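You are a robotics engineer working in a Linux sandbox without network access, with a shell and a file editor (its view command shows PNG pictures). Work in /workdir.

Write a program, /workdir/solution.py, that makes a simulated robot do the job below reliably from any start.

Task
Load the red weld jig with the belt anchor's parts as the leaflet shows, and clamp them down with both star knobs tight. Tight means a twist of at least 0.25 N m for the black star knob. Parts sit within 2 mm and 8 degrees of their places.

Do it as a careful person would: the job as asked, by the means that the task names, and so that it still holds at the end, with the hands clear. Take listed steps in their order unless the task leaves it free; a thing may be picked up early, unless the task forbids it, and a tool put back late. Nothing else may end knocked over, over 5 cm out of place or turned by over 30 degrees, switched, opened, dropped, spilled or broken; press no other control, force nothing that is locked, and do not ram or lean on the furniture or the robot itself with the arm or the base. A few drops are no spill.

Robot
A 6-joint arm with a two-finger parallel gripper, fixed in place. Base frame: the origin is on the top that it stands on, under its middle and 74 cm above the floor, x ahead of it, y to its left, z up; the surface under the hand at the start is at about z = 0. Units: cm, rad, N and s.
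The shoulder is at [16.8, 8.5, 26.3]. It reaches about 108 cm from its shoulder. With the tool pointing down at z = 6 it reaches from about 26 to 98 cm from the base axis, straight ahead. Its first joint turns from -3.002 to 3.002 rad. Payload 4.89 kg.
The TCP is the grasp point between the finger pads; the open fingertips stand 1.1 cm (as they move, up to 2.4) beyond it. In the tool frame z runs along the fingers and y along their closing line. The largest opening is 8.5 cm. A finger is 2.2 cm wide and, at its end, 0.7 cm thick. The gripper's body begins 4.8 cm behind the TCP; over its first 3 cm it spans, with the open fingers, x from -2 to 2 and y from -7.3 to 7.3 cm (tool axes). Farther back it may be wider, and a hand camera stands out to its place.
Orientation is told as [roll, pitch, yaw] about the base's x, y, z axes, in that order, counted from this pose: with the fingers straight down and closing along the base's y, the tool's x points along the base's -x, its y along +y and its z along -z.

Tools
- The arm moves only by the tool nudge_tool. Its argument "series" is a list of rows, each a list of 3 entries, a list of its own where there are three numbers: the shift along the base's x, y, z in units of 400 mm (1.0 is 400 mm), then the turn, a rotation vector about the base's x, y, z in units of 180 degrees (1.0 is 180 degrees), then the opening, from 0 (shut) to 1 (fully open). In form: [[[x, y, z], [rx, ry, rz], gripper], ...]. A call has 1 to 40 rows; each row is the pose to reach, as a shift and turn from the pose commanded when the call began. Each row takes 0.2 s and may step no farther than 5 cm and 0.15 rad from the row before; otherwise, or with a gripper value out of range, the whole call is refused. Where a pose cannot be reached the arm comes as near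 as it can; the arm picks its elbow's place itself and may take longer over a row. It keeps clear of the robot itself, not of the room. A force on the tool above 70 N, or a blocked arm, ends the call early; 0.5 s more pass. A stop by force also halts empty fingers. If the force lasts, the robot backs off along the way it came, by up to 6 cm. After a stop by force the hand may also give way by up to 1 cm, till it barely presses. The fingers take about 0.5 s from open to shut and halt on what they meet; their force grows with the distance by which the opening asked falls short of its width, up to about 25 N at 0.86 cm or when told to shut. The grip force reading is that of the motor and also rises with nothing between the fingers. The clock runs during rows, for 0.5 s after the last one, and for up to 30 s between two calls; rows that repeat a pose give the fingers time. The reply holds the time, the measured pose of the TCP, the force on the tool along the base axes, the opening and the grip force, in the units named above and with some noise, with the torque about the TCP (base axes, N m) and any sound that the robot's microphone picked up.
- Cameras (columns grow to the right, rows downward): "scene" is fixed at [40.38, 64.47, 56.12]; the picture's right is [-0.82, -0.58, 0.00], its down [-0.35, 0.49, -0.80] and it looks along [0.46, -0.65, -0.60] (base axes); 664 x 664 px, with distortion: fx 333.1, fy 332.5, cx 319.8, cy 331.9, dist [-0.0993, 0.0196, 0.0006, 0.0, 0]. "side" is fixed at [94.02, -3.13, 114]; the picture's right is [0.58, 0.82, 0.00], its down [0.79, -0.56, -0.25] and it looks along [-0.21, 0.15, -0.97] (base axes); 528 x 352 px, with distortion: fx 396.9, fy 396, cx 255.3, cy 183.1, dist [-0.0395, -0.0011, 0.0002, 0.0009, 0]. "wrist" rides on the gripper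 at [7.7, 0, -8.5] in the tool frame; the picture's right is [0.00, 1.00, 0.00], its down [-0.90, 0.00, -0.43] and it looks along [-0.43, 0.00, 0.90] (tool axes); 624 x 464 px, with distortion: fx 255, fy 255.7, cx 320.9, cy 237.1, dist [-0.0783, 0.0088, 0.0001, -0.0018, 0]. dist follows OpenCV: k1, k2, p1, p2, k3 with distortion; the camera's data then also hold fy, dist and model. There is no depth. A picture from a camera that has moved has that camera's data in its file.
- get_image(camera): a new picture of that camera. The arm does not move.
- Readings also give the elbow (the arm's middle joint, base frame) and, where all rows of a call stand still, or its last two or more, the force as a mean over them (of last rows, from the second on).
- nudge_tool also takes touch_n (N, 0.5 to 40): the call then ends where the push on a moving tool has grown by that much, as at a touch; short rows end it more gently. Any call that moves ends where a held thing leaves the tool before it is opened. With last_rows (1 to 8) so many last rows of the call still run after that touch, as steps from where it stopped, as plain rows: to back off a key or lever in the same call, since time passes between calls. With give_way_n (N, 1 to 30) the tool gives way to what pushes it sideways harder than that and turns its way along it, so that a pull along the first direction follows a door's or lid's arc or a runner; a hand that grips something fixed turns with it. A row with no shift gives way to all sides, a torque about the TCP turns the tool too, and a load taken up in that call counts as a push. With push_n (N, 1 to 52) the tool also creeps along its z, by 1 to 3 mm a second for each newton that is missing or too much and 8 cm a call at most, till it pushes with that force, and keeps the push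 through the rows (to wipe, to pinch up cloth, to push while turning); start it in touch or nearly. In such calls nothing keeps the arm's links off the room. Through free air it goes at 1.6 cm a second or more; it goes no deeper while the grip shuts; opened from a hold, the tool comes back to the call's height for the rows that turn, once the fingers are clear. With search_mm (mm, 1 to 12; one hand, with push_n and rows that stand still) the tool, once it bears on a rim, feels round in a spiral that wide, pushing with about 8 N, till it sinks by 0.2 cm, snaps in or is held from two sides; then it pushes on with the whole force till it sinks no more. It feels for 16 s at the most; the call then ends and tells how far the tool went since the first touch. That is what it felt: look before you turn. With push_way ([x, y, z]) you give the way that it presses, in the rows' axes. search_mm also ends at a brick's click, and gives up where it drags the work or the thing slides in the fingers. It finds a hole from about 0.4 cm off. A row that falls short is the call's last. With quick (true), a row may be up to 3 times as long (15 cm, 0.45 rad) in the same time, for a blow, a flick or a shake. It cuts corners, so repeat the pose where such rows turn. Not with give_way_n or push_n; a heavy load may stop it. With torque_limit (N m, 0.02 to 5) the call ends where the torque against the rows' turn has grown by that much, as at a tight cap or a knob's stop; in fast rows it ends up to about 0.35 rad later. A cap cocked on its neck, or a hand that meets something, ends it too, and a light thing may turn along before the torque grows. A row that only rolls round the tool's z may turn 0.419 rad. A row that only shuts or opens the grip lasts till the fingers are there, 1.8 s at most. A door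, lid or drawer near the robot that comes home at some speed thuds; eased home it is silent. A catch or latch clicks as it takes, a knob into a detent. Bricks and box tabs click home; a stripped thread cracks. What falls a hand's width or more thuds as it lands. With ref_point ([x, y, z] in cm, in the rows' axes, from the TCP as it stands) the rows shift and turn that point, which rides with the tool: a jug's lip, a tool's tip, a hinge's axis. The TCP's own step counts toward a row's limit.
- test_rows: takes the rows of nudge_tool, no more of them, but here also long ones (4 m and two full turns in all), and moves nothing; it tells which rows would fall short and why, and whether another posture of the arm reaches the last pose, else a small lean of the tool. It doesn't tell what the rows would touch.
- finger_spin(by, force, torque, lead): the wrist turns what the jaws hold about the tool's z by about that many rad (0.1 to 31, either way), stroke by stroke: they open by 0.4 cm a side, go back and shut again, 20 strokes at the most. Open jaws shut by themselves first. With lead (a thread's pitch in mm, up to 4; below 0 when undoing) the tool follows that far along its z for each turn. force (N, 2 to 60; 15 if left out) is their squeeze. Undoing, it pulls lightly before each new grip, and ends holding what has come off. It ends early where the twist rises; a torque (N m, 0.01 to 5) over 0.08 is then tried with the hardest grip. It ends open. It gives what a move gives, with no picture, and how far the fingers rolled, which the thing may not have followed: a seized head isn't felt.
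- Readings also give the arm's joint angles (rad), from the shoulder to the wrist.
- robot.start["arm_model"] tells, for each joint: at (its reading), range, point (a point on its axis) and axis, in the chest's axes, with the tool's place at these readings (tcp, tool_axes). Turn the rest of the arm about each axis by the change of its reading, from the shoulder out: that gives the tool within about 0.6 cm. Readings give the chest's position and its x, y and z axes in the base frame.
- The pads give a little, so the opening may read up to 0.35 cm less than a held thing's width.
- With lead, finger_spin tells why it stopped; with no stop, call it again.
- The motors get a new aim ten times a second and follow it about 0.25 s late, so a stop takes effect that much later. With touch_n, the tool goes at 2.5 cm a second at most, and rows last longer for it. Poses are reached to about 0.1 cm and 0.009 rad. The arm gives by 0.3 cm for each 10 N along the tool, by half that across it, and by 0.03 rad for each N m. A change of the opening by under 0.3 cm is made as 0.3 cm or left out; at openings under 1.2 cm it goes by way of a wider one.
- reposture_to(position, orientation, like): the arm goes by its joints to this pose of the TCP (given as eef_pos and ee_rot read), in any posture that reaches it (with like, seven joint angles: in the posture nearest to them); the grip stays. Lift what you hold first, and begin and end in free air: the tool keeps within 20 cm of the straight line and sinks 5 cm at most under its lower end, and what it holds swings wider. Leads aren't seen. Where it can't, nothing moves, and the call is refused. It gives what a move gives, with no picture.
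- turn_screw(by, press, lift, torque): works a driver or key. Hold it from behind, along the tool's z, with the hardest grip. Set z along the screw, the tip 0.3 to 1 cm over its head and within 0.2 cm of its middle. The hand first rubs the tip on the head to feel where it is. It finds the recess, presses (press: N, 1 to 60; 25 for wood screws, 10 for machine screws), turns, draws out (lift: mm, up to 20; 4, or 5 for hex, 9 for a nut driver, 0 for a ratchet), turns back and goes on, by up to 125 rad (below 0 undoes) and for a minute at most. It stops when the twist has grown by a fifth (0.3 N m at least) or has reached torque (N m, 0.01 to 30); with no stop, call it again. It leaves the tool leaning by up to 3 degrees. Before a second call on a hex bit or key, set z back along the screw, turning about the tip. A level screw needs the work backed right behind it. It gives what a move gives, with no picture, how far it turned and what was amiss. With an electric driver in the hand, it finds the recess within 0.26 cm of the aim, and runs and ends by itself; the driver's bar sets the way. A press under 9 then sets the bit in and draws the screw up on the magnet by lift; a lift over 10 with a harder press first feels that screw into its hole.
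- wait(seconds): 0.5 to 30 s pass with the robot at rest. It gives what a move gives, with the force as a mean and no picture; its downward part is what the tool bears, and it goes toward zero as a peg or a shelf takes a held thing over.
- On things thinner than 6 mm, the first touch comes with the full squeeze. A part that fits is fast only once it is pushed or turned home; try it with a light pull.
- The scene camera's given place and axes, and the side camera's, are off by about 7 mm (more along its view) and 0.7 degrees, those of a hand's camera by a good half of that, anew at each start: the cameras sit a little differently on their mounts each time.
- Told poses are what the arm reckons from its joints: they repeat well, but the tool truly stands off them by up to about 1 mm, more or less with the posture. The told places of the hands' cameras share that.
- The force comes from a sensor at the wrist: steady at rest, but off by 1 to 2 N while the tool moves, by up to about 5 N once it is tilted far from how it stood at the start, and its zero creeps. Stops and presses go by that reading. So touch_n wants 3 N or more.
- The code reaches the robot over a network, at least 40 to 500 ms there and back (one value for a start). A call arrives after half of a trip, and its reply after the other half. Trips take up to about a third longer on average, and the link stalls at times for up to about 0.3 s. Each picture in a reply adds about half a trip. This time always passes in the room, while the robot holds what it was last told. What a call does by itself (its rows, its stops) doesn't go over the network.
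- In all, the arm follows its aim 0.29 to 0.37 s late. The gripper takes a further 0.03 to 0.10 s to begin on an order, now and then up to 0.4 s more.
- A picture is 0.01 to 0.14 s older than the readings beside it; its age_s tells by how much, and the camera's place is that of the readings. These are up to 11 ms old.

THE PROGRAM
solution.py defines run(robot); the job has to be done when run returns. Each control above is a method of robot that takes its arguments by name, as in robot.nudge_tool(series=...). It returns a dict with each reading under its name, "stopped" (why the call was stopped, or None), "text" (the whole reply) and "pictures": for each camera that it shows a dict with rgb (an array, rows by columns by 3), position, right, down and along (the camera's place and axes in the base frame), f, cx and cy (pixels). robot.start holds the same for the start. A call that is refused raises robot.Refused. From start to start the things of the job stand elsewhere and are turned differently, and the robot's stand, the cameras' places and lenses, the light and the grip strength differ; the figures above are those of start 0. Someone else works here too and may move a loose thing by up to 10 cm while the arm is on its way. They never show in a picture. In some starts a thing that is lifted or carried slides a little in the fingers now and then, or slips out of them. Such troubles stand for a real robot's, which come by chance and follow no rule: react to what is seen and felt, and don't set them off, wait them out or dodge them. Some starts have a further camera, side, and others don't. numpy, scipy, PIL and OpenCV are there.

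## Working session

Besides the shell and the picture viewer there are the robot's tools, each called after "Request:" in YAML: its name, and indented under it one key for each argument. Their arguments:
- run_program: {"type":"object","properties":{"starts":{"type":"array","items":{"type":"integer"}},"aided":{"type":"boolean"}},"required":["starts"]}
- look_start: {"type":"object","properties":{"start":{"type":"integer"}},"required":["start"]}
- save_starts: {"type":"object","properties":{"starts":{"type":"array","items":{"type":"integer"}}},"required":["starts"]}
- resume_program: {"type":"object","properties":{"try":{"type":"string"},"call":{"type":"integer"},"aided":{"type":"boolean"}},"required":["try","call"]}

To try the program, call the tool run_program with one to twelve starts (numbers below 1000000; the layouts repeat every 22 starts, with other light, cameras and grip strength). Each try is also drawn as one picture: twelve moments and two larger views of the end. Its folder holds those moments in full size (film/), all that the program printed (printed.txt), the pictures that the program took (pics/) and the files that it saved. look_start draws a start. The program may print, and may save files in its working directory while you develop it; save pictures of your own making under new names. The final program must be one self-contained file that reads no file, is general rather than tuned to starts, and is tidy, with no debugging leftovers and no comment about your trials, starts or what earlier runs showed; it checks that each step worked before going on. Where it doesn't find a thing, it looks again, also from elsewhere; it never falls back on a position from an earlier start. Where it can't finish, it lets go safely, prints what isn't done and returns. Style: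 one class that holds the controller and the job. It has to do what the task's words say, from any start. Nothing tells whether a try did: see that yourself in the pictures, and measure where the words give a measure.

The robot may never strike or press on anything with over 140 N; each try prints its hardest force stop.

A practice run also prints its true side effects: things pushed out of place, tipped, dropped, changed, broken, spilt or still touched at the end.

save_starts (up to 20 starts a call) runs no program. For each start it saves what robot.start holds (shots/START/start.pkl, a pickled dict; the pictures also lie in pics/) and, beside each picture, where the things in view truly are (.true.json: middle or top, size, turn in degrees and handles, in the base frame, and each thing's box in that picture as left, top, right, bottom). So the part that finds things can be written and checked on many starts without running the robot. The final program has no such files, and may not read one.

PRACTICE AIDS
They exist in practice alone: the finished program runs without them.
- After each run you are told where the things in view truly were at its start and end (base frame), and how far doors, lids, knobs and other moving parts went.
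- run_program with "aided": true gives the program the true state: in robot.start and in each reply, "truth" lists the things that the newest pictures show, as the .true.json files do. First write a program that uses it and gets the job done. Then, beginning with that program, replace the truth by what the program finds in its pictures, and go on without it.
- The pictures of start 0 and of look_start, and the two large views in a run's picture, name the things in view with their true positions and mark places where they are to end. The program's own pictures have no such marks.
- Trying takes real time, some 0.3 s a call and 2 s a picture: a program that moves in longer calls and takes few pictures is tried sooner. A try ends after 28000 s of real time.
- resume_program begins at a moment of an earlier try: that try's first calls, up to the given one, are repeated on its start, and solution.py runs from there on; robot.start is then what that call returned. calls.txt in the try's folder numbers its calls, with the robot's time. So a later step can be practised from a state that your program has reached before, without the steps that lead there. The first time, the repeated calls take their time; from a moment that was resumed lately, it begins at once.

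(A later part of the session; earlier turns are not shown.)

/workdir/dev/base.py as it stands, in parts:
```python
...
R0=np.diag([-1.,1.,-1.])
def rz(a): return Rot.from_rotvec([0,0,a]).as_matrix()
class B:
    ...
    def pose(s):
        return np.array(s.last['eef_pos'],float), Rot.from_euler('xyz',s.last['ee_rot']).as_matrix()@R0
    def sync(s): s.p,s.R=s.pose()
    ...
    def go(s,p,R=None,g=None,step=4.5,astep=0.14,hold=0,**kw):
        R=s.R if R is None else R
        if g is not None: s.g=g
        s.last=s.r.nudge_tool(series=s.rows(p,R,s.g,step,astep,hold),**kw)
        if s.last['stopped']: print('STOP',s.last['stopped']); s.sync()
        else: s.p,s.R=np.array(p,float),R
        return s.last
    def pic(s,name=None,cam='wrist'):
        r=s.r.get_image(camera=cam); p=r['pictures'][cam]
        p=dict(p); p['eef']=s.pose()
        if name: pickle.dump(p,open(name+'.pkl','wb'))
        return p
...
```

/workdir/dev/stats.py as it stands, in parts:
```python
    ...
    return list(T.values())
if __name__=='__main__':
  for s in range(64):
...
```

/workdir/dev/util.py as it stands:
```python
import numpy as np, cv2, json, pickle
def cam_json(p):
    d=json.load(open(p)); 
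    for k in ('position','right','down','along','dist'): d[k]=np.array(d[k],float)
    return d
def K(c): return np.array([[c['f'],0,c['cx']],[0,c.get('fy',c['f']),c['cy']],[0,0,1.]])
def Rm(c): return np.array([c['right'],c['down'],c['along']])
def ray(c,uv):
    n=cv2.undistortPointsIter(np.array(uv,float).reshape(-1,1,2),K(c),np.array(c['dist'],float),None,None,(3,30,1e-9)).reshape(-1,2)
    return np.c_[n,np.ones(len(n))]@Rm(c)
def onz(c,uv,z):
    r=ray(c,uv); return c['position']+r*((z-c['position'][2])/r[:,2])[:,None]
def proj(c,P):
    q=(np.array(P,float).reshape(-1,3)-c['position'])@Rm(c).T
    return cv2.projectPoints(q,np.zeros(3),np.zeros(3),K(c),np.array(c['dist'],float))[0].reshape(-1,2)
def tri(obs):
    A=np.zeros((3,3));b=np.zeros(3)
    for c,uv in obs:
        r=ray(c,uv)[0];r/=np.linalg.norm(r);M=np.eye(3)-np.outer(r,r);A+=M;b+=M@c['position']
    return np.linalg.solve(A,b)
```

```bash
cd /workdir; cat >> dev/base.py <<'E'
    # kinematics
    def ik(s,p,R):
        z=R[:,2]; W=np.array(p,float)-24.2*z-[6,0,26.3]
        rho=np.hypot(*W[:2])
        if rho<13.5: return None
        q1=np.arctan2(W[1],W[0])-np.arcsin(13.4/rho)
        er=np.array([np.cos(q1),np.sin(q1),0]);et=np.array([-er[1],er[0],0]);ez=np.array([0,0,1.])
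        q6=np.arccos(z@et); a=np.arctan2(-z@er,-z[2]); w=np.cos(a)*er-np.sin(a)*ez
        V=W-9.97*w; r,h=V@er,V[2]
        c=(r*r+h*h-42.5**2-39.2**2)/(2*42.5*39.2)
        if abs(c)>1: return None
        q4=np.arccos(c); q2=np.arctan2(r,h)-np.arctan2(39.2*np.sin(q4),42.5+39.2*c)
        q7=np.arctan2(np.cross(-w,R[:,0])@z,-w@R[:,0])
        return np.array([q1,q2,q4,q2+q4-a,q6,q7])
    def fk(s,q):
        q1,q2,q4,q5,q6,q7=q
        er=np.array([np.cos(q1),np.sin(q1),0]);et=np.array([-er[1],er[0],0]);ez=np.array([0,0,1.])
        a=q2+q4-q5; w=np.cos(a)*er-np.sin(a)*ez
        W=np.array([6,0,26.3])+13.4*et+42.5*(np.sin(q2)*er+np.cos(q2)*ez)+39.2*(np.sin(q2+q4)*er+np.cos(q2+q4)*ez)+9.97*w
        z=np.cos(q6)*et-np.sin(q6)*(np.cos(a)*ez+np.sin(a)*er)
        x=-w*np.cos(q7)+np.cross(z,-w)*np.sin(q7)
        return W+24.2*z,np.array([x,np.cross(z,x),z]).T
    def goj(s,p,R,g=None,hold=1):
        if g is not None: s.g=g
        q0=s.ik(s.p,s.R); q1=s.ik(p,R)
        if q1 is None or abs(q1[5])>3.0: print('no ik',p); return None
        for n in range(1,200):
            P=[s.fk(q0+(q1-q0)*k/n) for k in range(n+1)]
            if all(np.linalg.norm(a[0]-b[0])<4.7 and Rot.from_matrix(a[1]@b[1].T).magnitude()<.145 for a,b in zip(P,P[1:])): break
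        P=P[1:]+[P[-1]]*hold
        while P:
            C,P=P[:40],P[40:]
            rows=[[((a-s.p)/40).tolist(),(Rot.from_matrix(b@s.R.T).as_rotvec()/np.pi).tolist(),s.g] for a,b in C]
            s.last=s.r.nudge_tool(series=rows)
            if s.last['stopped']: print('STOP',s.last['stopped']); s.sync(); return None
            s.p,s.R=C[-1]
        return s.last
def down(yaw,lean=0,roll=0): return rz(yaw)@Rot.from_euler('xy',[roll,lean]).as_matrix()@R0
E
cat dev/base.py > solution.py; cat >> solution.py <<'E'
def run(robot):
    b=B(robot)
    print(b.ik(b.p,b.R),b.last['joint angles'])
    J=np.array([64.7,21.0,2]); ang=np.radians(48)
    ex=np.array([np.cos(ang),np.sin(ang),0]); ey=np.array([-ex[1],ex[0],0])
    k=0
    def view(t,yaw,lean,d,tag):
        nonlocal k
        R=down(yaw,lean); ax=R@np.array([-.25,0,.968])
        p=np.array(t)-ax*d-R@np.array([7.7,0,-8.5])
        r=b.goj(p,R)
        if r is None: return
        print(tag,k,np.round(p-r['eef_pos'],2),np.round(Rot.from_matrix(b.pose()[1]@R.T).as_rotvec(),4),np.round(b.ik(*b.pose())-np.delete(r['joint angles'],2),3),r['ft_force'])
        b.pic(f'{tag}{k:02d}');k+=1
    for yaw in (-132,-42,48,138):
        for off in (-8,8):
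            view(J+ex*off,np.radians(yaw),0,22,'j')
    for yaw in (138,48,-42,-132):
        view(J,np.radians(yaw),0,32,'j')
    for off in (-9,9):
        view(J+ex*off+[0,0,2],np.radians(138),-0.6,22,'j')
        view(J+ex*off+[0,0,2],np.radians(48),-0.6,24,'j')
    for t in ([52,0,1],[50,-12,1],[42,8,1],[74,6,1],[72,50,1],[84,26,1]):
        for yaw,lean in ((-90,0),(0,-0.45),(90,0)):
            view(t,np.radians(yaw),lean,19,'p')
    # gripper
    b.goj([62,-15,20],down(0))
    for g in (1,0.7,0.5,0.25,0):
        r=b.go(b.p,g=g,hold=4); print(g,r['finger_gap'],r['finger_force']); b.pic(f'g{int(g*100)}')
    b.goj([52,48,40],down(np.radians(-35)))
    b.pic('s0','scene')
    b.go(b.p,g=1,hold=4); b.pic('s1','scene')
    b.goj([52,48,40],down(np.radians(55))); b.pic('s2','scene')
E
```

```text
(no output)
```

Request:
run_program:
  starts: [22]

```text
start 22: the program ran to its end; ended at 159 s after 85 calls; force stops 0; side effects: none; picture: runs/007_start22/film.png
truly, at the start (base frame, cm): long channel middle [76.2, 7.5, 1.4], turned 43.0 degrees; deep doubler middle [40.2, 10.6, 2.1], turned 37.0 degrees; shallow closing plate middle [75.6, 55.5, 0.7], turned 85.0 degrees; copper backing block middle [48.5, 8.0, 0.7], turned 38.0 degrees; black bulkhead middle [47.6, -18.4, 2.0], turned -25.0 degrees; gold angle bracket middle [52.1, 0.5, 2.0], turned -57.0 degrees; crush tube middle [37.5, -7.1, 2.0], turned 176.0 degrees; square weld nut middle [25.3, 11.4, 0.4], turned -98.0 degrees; square weld nut middle [50.7, 22.1, 0.4], turned 168.0 degrees; yellow strap clamp middle [56.0, -9.4, 0.7], turned -40.0 degrees; copper backing block middle [80.7, 30.3, 0.7], turned -59.0 degrees; black bulkhead middle [94.0, 31.2, 2.0],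 turned -18.0 degrees; gold angle bracket middle [87.9, 58.2, 2.0], turned -150.0 degrees; crush tube middle [85.3, 23.2, 2.0], turned 111.0 degrees; square weld nut middle [88.2, 19.5, 0.4], turned 166.0 degrees; square weld nut middle [91.5, 25.4, 0.4], turned 71.0 degrees
truly, at the end (base frame, cm): long channel middle [76.2, 7.5, 1.4], turned 43.0 degrees; deep doubler middle [40.2, 10.6, 2.1], turned 37.0 degrees; shallow closing plate middle [75.6, 55.5, 0.7], turned 85.0 degrees; copper backing block middle [48.5, 8.0, 0.7], turned 38.0 degrees; black bulkhead middle [47.6, -18.4, 2.0], turned -25.0 degrees; gold angle bracket middle [52.1, 0.5, 2.0], turned -57.0 degrees; crush tube middle [37.5, -7.1, 2.0], turned 176.0 degrees; square weld nut middle [25.3, 11.4, 0.4], turned -98.0 degrees; square weld nut middle [50.7, 22.1, 0.4], turned 168.0 degrees; yellow strap clamp middle [56.0, -9.4, 0.7], turned -40.0 degrees; copper backing block middle [80.7, 30.3, 0.7], turned -59.0 degrees; black bulkhead middle [94.0, 31.2, 2.0], turned -18.0 degrees; gold angle bracket middle [87.9, 58.2, 2.0], turned -150.0 degrees; crush tube middle [85.3, 23.2, 2.0], turned 111.0 degrees; square weld nut middle [88.2, 19.5, 0.4], turned 166.0 degrees; square weld nut middle [91.5, 25.4, 0.4], turned 71.0 degrees
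-0.0006  0.0009] [0.001 0.    0.    0.002 0.    0.001] [-1.2, -0.4, -1.0]
j 13 [ 0.02  0.08 -0.1 ] [ 0.0042  0.0017 -0.0009] [-0.001  0.    -0.    -0.     0.     0.   ] [-0.3, -1.0, -0.3]
j 14 [-0.02  0.01 -0.07] [ 0.0025 -0.0009  0.0018] [-0.     0.002 -0.003 -0.001 -0.002 -0.   ] [-1.6, -0.5, -1.1]
j 15 [-0.02 -0.01 -0.05] [ 0.0041 -0.0015  0.0014] [-0.     0.001  0.     0.    -0.001 -0.   ] [0.3, -1.3, -0.6]
p 16 [-0.05  0.09 -0.08] [-0.      0.003   0.0018] [ 0.     0.001  0.001  0.002  0.001 -0.001] [0.0, 0.1, -0.1]
p 17 [-0.07  0.01 -0.06] [-0.0018  0.005   0.0011] [ 0.     0.001 -0.    -0.001  0.001 -0.001] [0.1, -0.5, -0.1]
p 18 [-0.04  0.02 -0.04] [0.003  0.002  0.0002] [-0.001  0.001  0.     0.     0.001 -0.001] [0.1, -0.2, -1.3]
p 19 [-0.02  0.06 -0.07] [0.002  0.     0.0018] [-0.001  0.002 -0.001  0.002  0.    -0.001] [0.5, 0.1, -0.5]
p 20 [-0.05  0.04 -0.07] [-0.0036 -0.      0.0003] [ 0.     0.002 -0.001  0.002  0.001  0.001] [0.6, -0.7, -0.5]
p 21 [ 0.01  0.02 -0.06] [-0.002  -0.      0.0052] [ 0.001  0.003 -0.001  0.002 -0.    -0.001] [0.2, 0.0, -0.5]
p 22 [-0.1   0.01 -0.06] [ 0.004  -0.003  -0.0002] [-0.     0.003 -0.001  0.002 -0.001 -0.   ] [0.2, -0.2, -0.6]
p 23 [-0.83  0.79  0.97] [ 0.1234  0.0938 -0.2956] [-0.002  0.002 -0.    -0.    -0.001 -0.003] [0.3, -0.2, -0.3]
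p 24 [-0.8   0.75  0.92] [-0.0898 -0.0138 -0.3234] [ 0.     0.001 -0.    -0.001 -0.001  0.001] [-0.1, -0.4, -0.8]
p 25 [-0.84  0.73  0.96] [ 0.0889  0.021  -0.3245] [ 0.     0.001  0.     0.002 -0.001 -0.001] [-0.6, -0.9, -1.2]
p 26 [-0.78  0.75  0.9 ] [ 0.128   0.0928 -0.2956] [ 0.     0.001 -0.001 -0.     0.    -0.   ] [1.0, -0.4, -0.4]
p 27 [-0.8   0.72  0.97] [-0.0877 -0.0143 -0.3184] [-0.     0.001  0.     0.001 -0.001  0.   ] [0.3, 0.5, -0.9]
p 28 [-0.75  0.71  0.95] [ 0.0899  0.0149 -0.3197] [ 0.001 -0.     0.001  0.004  0.001  0.001] [0.2, -0.5, -0.7]
p 29 [-0.83  0.7   0.94] [ 0.1221  0.0907 -0.2998] [-0.     0.    -0.001 -0.    -0.    -0.   ] [0.4, -0.9, 0.4]
p 30 [-0.8   0.75  0.95] [-0.0909 -0.0206 -0.3261] [-0.001  0.003 -0.004 -0.001  0.001 -0.   ] [0.2, 0.0, -0.7]
p 31 [-0.83  0.74  0.97] [ 0.0893  0.0168 -0.3267] [ 0.     0.001 -0.002 -0.     0.001  0.001] [-0.3, 0.4, -0.4]
p 32 [-0.82  0.76  0.94] [ 0.1288  0.0904 -0.3001] [-0.     0.002 -0.003 -0.002  0.001  0.001] [1.2, -0.9, -0.6]
p 33 [-0.78  0.74  1.01] [-0.0888 -0.0138 -0.3254] [-0.     0.002 -0.001  0.001  0.     0.001] [0.3, 0.3, -0.4]
1 8.53 0.0
0.7 6.01 0.0
0.5 4.21 0.1
0.25 2.12 0.0
0 0.0 20.5
```

```bash
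cd /workdir; cat > dev/mont.py <<'E'
import sys,pickle,cv2,numpy as np
def load(f):
    return pickle.load(open(f,'rb'))['rgb'] if f.endswith('pkl') else cv2.imread(f)[...,::-1]
def mont(ims,cols,out,scale=1,gamma=.75,labels=None):
    o=[]
    for i,p in enumerate(ims):
        p=cv2.resize(((p/255.)**gamma*255).astype(np.uint8),None,fx=scale,fy=scale,interpolation=cv2.INTER_CUBIC if scale>1 else cv2.INTER_AREA)
        if labels: cv2.putText(p,str(labels[i]),(3,16),0,.55,(0,255,255),1,cv2.LINE_AA)
        o.append(p)
    h=max(p.shape[0] for p in o);w=max(p.shape[1] for p in o)
    o=[np.pad(p,((0,h-p.shape[0]),(0,w-p.shape[1]),(0,0))) for p in o]
    while len(o)%cols:o.append(o[0]*0)
    cv2.imwrite(out,np.vstack([np.hstack(o[i:i+cols]) for i in range(0,len(o),cols)])[...,::-1])
if __name__=='__main__':
    fs=sys.argv[3:]
    mont([load(f) for f in fs],int(sys.argv[1]),'/workdir/v/a.png',float(sys.argv[2]),labels=[f.split('/')[-1] for f in fs])
E
cd runs/007_start22; python3 ../../dev/mont.py 3 1 j00.pkl j03.pkl j08.pkl j13.pkl p16.pkl p20.pkl p29.pkl g50.pkl g0.pkl; head -12 printed.txt
```

```text
[ 0.02960796 -0.10065435  2.05268188  1.95202753  1.57079633  0.02960796] [0.03, -0.103, 0.0, 2.053, 1.95, 1.571, 0.03]
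j 0 [ 0.03 -0.01 -0.  ] [0.002  0.0022 0.0038] [-0.     0.002  0.     0.002 -0.    -0.   ] [-0.3, -0.1, -0.6]
j 1 [ 0.02 -0.01  0.01] [0.002  0.0022 0.0058] [-0.001  0.001 -0.001  0.001 -0.001 -0.002] [0.4, -0.7, -0.8]
j 2 [ 0.03  0.02 -0.07] [-0.0043  0.0012  0.    ] [ 0.002  0.002 -0.001  0.001  0.001  0.001] [1.0, 0.3, -0.6]
j 3 [ 0.02  0.01 -0.02] [-0.0037  0.0033  0.    ] [-0.     0.    -0.001  0.    -0.    -0.   ] [0.2, -0.3, -0.3]
j 4 [-0.04  0.02 -0.03] [ 0.0024 -0.0048 -0.0028] [ 0.     0.002 -0.001  0.001 -0.     0.   ] [0.4, 0.3, -0.4]
j 5 [-0.02 -0.01 -0.  ] [ 0.0009 -0.0035 -0.0028] [ 0.001  0.001  0.     0.001 -0.    -0.001] [0.3, -0.7, -0.6]
j 6 [-0.01  0.04 -0.03] [ 0.0024 -0.0048  0.0025] [ 0.     0.001 -0.001  0.001 -0.     0.   ] [0.2, -0.1, -0.4]
j 7 [-0.04  0.03 -0.02] [-0.0013 -0.0015  0.0014] [ 0.001  0.001 -0.001  0.001 -0.001  0.001] [0.3, -0.4, -0.4]
j 8 [-0.05  0.06 -0.03] [ 0.0001 -0.0028 -0.0006] [ 0.     0.     0.001 -0.    -0.     0.   ] [-0.1, 0.2, -0.9]
j 9 [-0.02  0.05 -0.01] [-0.0028 -0.0016 -0.0018] [ 0.     0.001 -0.001  0.001 -0.     0.   ] [0.2, -0.2, -0.5]
j 10 [-0.04  0.06  0.01] [-0.0013 -0.0015  0.002 ] [-0.001  0.    -0.     0.001 -0.001 -0.001] [-0.5, 0.1, -0.7]
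```

View /workdir/v/a.png

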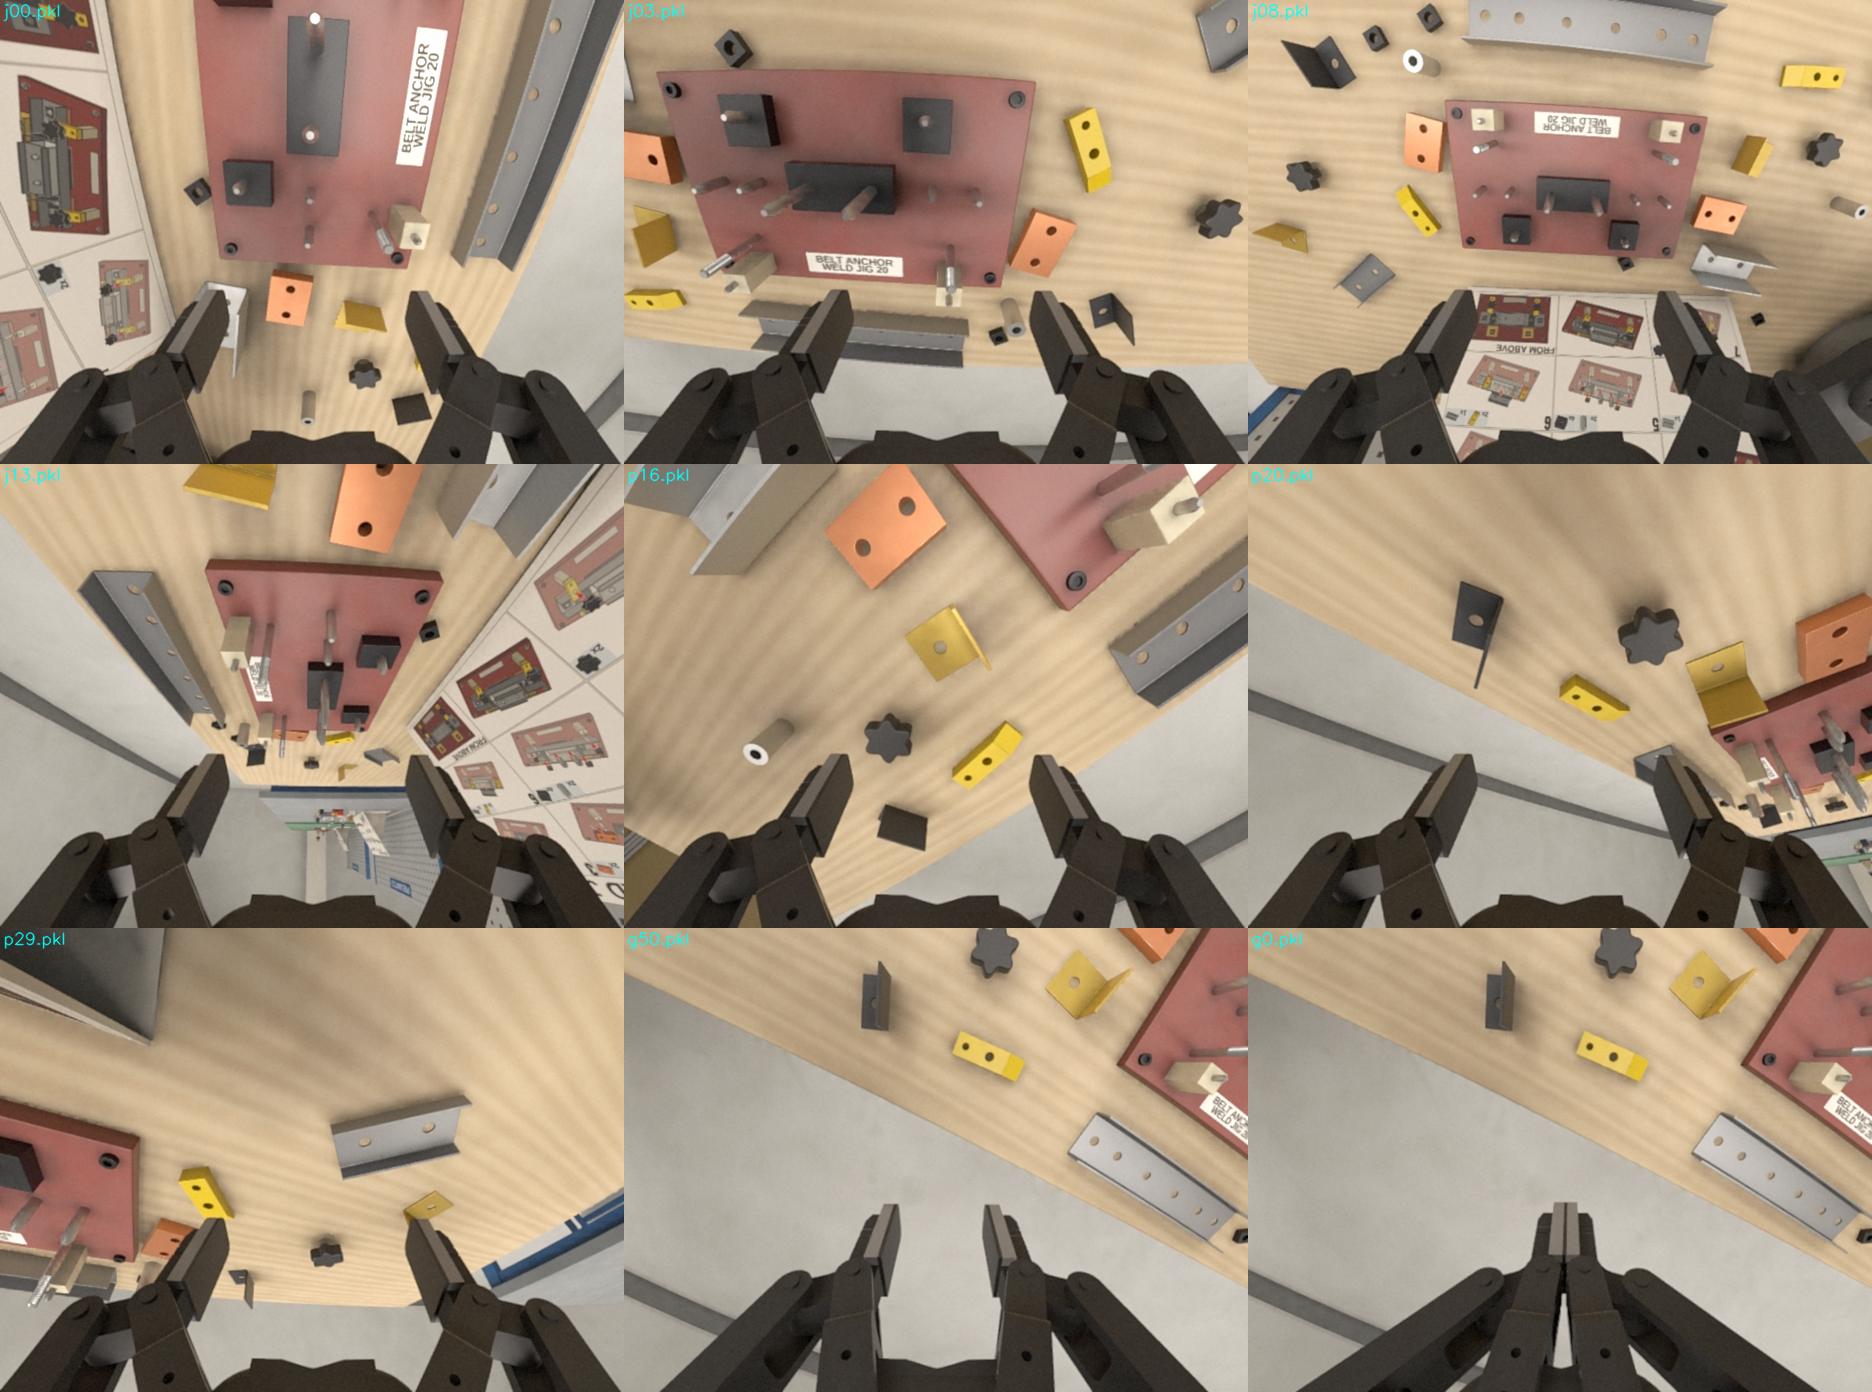

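```bash
cd /workdir/dev; cat > ba.py <<'E'
from util import *
import glob
from scipy.spatial.transform import Rotation as Rot
from scipy.optimize import least_squares
fs=sorted(glob.glob('../runs/007_start22/[jp]*.pkl'))
P=[pickle.load(open(f,'rb')) for f in fs]
s=cv2.SIFT_create(contrastThreshold=0.02,enable_precise_upscale=True); F=[]
for p in P:
    k,d=s.detectAndCompute(cv2.cvtColor(p['rgb'],cv2.COLOR_RGB2GRAY),None); k=np.array([q.pt for q in k])
    m=(k[:,1]<285)|((abs(k[:,0]-320)<70)&(k[:,1]<420))
    F.append((k[m],d[m]))
M=[]
for a in range(len(P)):
  for b in range(a):
    for m,n in cv2.BFMatcher().knnMatch(F[a][1],F[b][1],k=2):
        if m.distance<.7*n.distance:
            ua,ub=F[a][0][m.queryIdx],F[b][0][m.trainIdx]
            if np.linalg.norm(P[a]['position']-P[b]['position'])<3: continue
            x=tri([(P[a],ua),(P[b],ub)])
            if np.linalg.norm(proj(P[a],x)-ua)<8 and -2<x[2]<30: M.append((a,b,*ua,*ub))
M=np.array(M); print(len(M))
def corr(p,x):
    c=dict(p); R=Rm(p); R2=Rot.from_rotvec(x[3:6]).as_matrix().T@R
    c['position']=p['position']+x[:3]@R; c['right'],c['down'],c['along']=R2
    if len(x)>6: c['f']=p['f']+x[6];c['fy']=p['fy']+x[6];c['cx']=p['cx']+x[7];c['cy']=p['cy']+x[8];c['dist']=p['dist']+[x[9],0,0,0,0]
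    return c
def res(x):
    C=[corr(p,x) for p in P]; ra=np.zeros((len(M),3));rb=ra.copy()
    for i,c in enumerate(C):
        if (M[:,0]==i).any(): ra[M[:,0]==i]=ray(c,M[M[:,0]==i,2:4])
        if (M[:,1]==i).any(): rb[M[:,1]==i]=ray(c,M[M[:,1]==i,4:6])
    O=np.array([c['position'] for c in C]); t=O[M[:,0].astype(int)]-O[M[:,1].astype(int)]
    ra/=np.linalg.norm(ra,axis=1)[:,None];rb/=np.linalg.norm(rb,axis=1)[:,None]
    return 255*np.einsum('ij,ij->i',np.cross(ra,rb),t)/np.sqrt((np.cross(t,ra)**2).sum(1)+(np.cross(t,rb)**2).sum(1))
for n in (6,10):
    r=least_squares(res,np.zeros(n),loss='cauchy',f_scale=.5,x_scale='jac'); print(np.round(r.x,4),np.median(abs(r.fun)),np.median(abs(res(np.zeros(n)))))
    if n==6: np.save('he7.npy',r.x)
print({k:v for k,v in P[0].items() if k!='rgb'})
E
python3 ba.py
```

```text
6984
[ 0.1898 -0.3681  0.0421 -0.0024 -0.0011 -0.0044] 0.1760252154515352 0.8720416002228066
[ 1.816e-01 -3.835e-01  2.470e-02 -4.000e-04 -1.800e-03 -4.500e-03
  3.172e-01 -3.038e-01 -7.046e-01  7.000e-04] 0.16496011788795242 0.8720416002228066
{'position': array([62.92, 19.18, 23.29]), 'right': array([ 0.7462, -0.6658, -0.0026]), 'down': array([-0.5998, -0.6739,  0.4313]), 'along': array([-0.2889, -0.3202, -0.9022]), 'f': 255.0, 'cx': 320.9, 'cy': 237.1, 'fy': 255.7, 'dist': array([-0.0783,  0.0088,  0.0001, -0.0018,  0.    ]), 'model': 'radial', 'age_s': 0.048, 'eef': (array([57.84, 13.43, 14.8 ]), array([[ 0.66627602,  0.74570186, -0.00223711],
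       [ 0.74570521, -0.66627302,  0.00199883],
       [ 0.        , -0.003     , -0.9999955 ]]))}
```

```bash
cd /workdir/dev; cat > d7.py <<'E'
from util import *
import glob
from scipy.spatial.transform import Rotation as Rot
def corr(p,x):
    c=dict(p); R=Rm(p); R2=Rot.from_rotvec(x[3:6]).as_matrix().T@R
    c['position']=p['position']+x[:3]@R; c['right'],c['down'],c['along']=R2
    return c
he=np.load('he7.npy')
C={f.split('/')[-1][:-4]:corr(pickle.load(open(f,'rb')),he) for f in sorted(glob.glob('../runs/007_start22/[jpg]*.pkl'))}
def ortho(c,o,u,v,ur,vr,s):
    U,V=np.meshgrid(np.arange(ur[0]*s,ur[1]*s)/s,np.arange(vr[1]*s,vr[0]*s,-1)/s)
    m=proj(c,np.array(o)+U[...,None]*np.array(u)+V[...,None]*np.array(v)).reshape(*U.shape,2).astype(np.float32)
    im=cv2.remap(c['rgb'],m[...,0],m[...,1],cv2.INTER_CUBIC)
    ok=(m[...,0]>0)&(m[...,0]<623)&(m[...,1]>0)&((m[...,1]<285)|((abs(m[...,0]-320)<85)&(m[...,1]<420)))
    return im,ok
def grid(im,ur,vr,s,st=1):
    im=np.ascontiguousarray(im)
    for a in range(int(np.ceil(ur[0])),int(ur[1])+1,st):
        x=int(round((a-ur[0])*s)); im[::4,min(x,im.shape[1]-1)]=(0,255,0); cv2.putText(im,str(a),(x+2,12),0,.4,(0,0,255))
    for a in range(int(np.ceil(vr[0])),int(vr[1])+1,st):
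        y=int(round((vr[1]-a)*s)); im[min(y,im.shape[0]-1),::4]=(0,255,0); cv2.putText(im,str(a),(2,y-2),0,.4,(0,0,255))
    return im
E
python3 -c "
from d7 import *
a=tri([(C['j03'],(411,82)),(C['j08'],(215,248))]);b=tri([(C['j03'],(33,72)),(C['j08'],(438,259)),(C['j00'],(219,260))]);c=tri([(C['j03'],(378,287)),(C['j08'],(197,100))]);d=tri([(C['j00'],(407,268)),(C['j08'],(459,117))])
print(a,b,c,d,np.linalg.norm(a-b),np.linalg.norm(a-c))
o=(a+b+c+d)/4;e=a-b+c-d;ang=np.arctan2(e[1],e[0]);print(o,np.degrees(ang))
u=[np.cos(ang),np.sin(ang),0];v=[-u[1],u[0],0]
out=[]
for z in (o[2],o[2]+1.4):
    L=[ortho(C[k],[o[0],o[1],z],u,v,(-16,16),(-11,11),30) for k in C if k[0]=='j' and int(k[1:])<12]
    A=np.array([np.where(ok[...,None],im,np.nan) for im,ok in L],np.float32)
    out.append(grid(np.nanmedian(A,0).astype(np.uint8),(-16,16),(-11,11),30,2))
cv2.imwrite('../v/a.png',np.hstack(out)[...,::-1])
"
```

```text
[68.31609206 37.50438439  1.71060691] [ 4.54782196e+01  1.55232151e+01 -1.54938142e-02] [81.62587517 24.48735747  1.45174574] [60.51324304  3.37120573  1.66700387] 31.744600264574192 18.618816431777717
[63.98335746 20.22154068  1.20346568] 44.438443694340044
```

View /workdir/v/a.png

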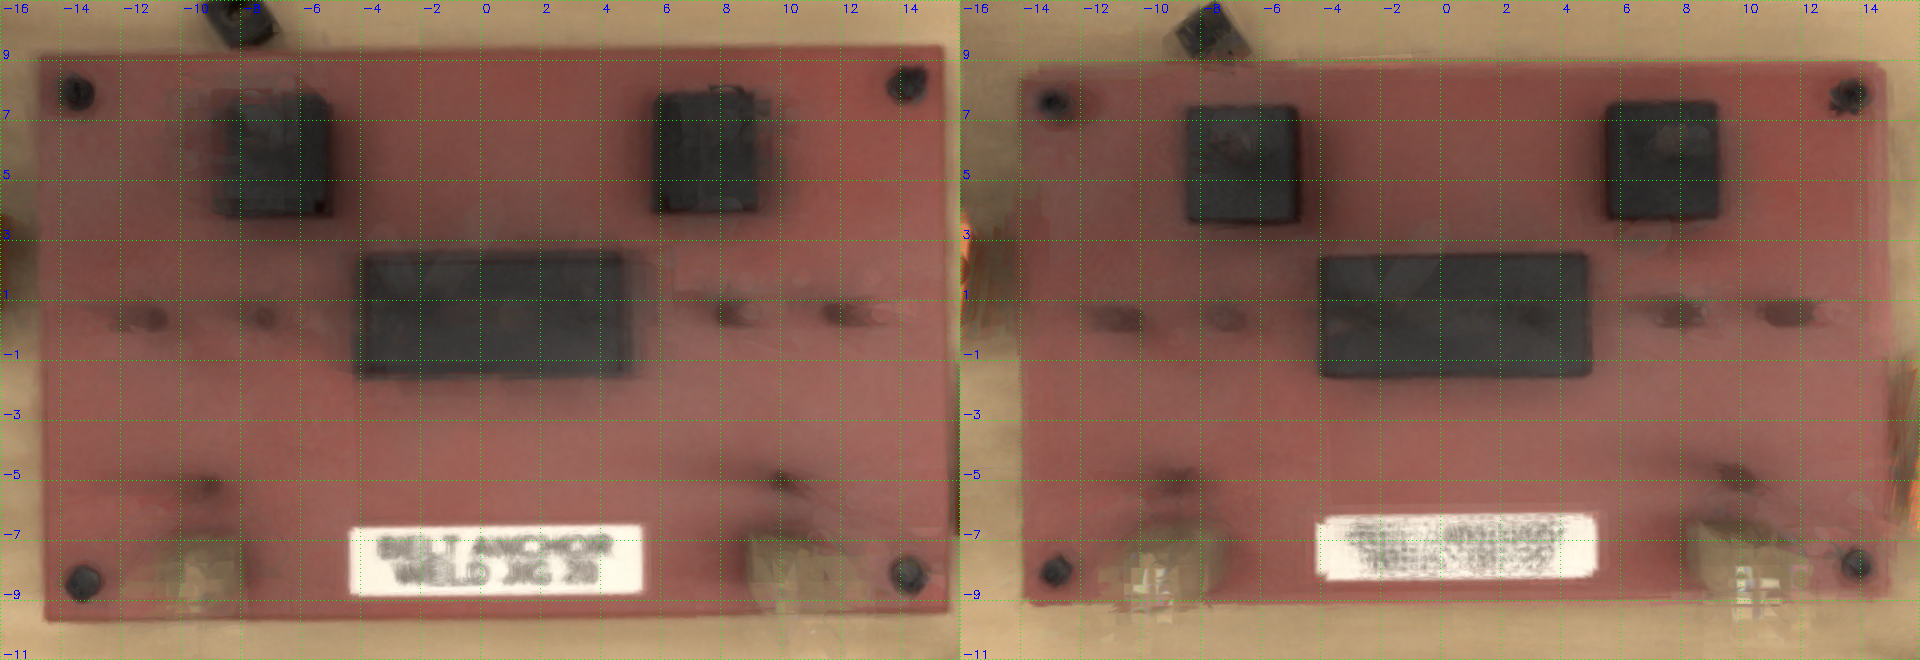

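```bash
cd /workdir/dev; python3 -c "
from d7 import *
o=np.array([64.3,20.25,0]);ang=np.radians(45)
u=np.array([np.cos(ang),np.sin(ang),0]);v=np.array([-u[1],u[0],0]);Z=[0,0,1]
for k in ('j12','j13','j14','j15','j03','j02'): print(k,np.round([(C[k]['position']-o)@a for a in (u,v,Z)],1))
out=[]
for k,y in (('j12',0.4),('j14',0.4)):
    im,ok=ortho(C[k],o+v*y,u,Z,(-13,13),(0,10),38); out.append(grid(im,(-13,13),(0,10),38))
A=np.hstack(out);out=[]
for k,x in (('j13',-9.4),('j15',-9.4),('j13',9.4),('j15',9.4)):
    im,ok=ortho(C[k],o+u*x,v,Z,(-10,3),(0,10),38); out.append(grid(im,(-10,3),(0,10),38))
cv2.imwrite('../v/a.png',np.vstack([A,np.hstack(out)])[...,::-1])
"
```

```text
j12 [ -7.5 -16.9  18.2]
j13 [-26.4  -1.   19.5]
j14 [ 10.4 -15.9  18.2]
j15 [-8.4 -0.1 19.5]
j03 [ 8.7  6.5 23.1]
j02 [-7.3  5.7 23.2]
```

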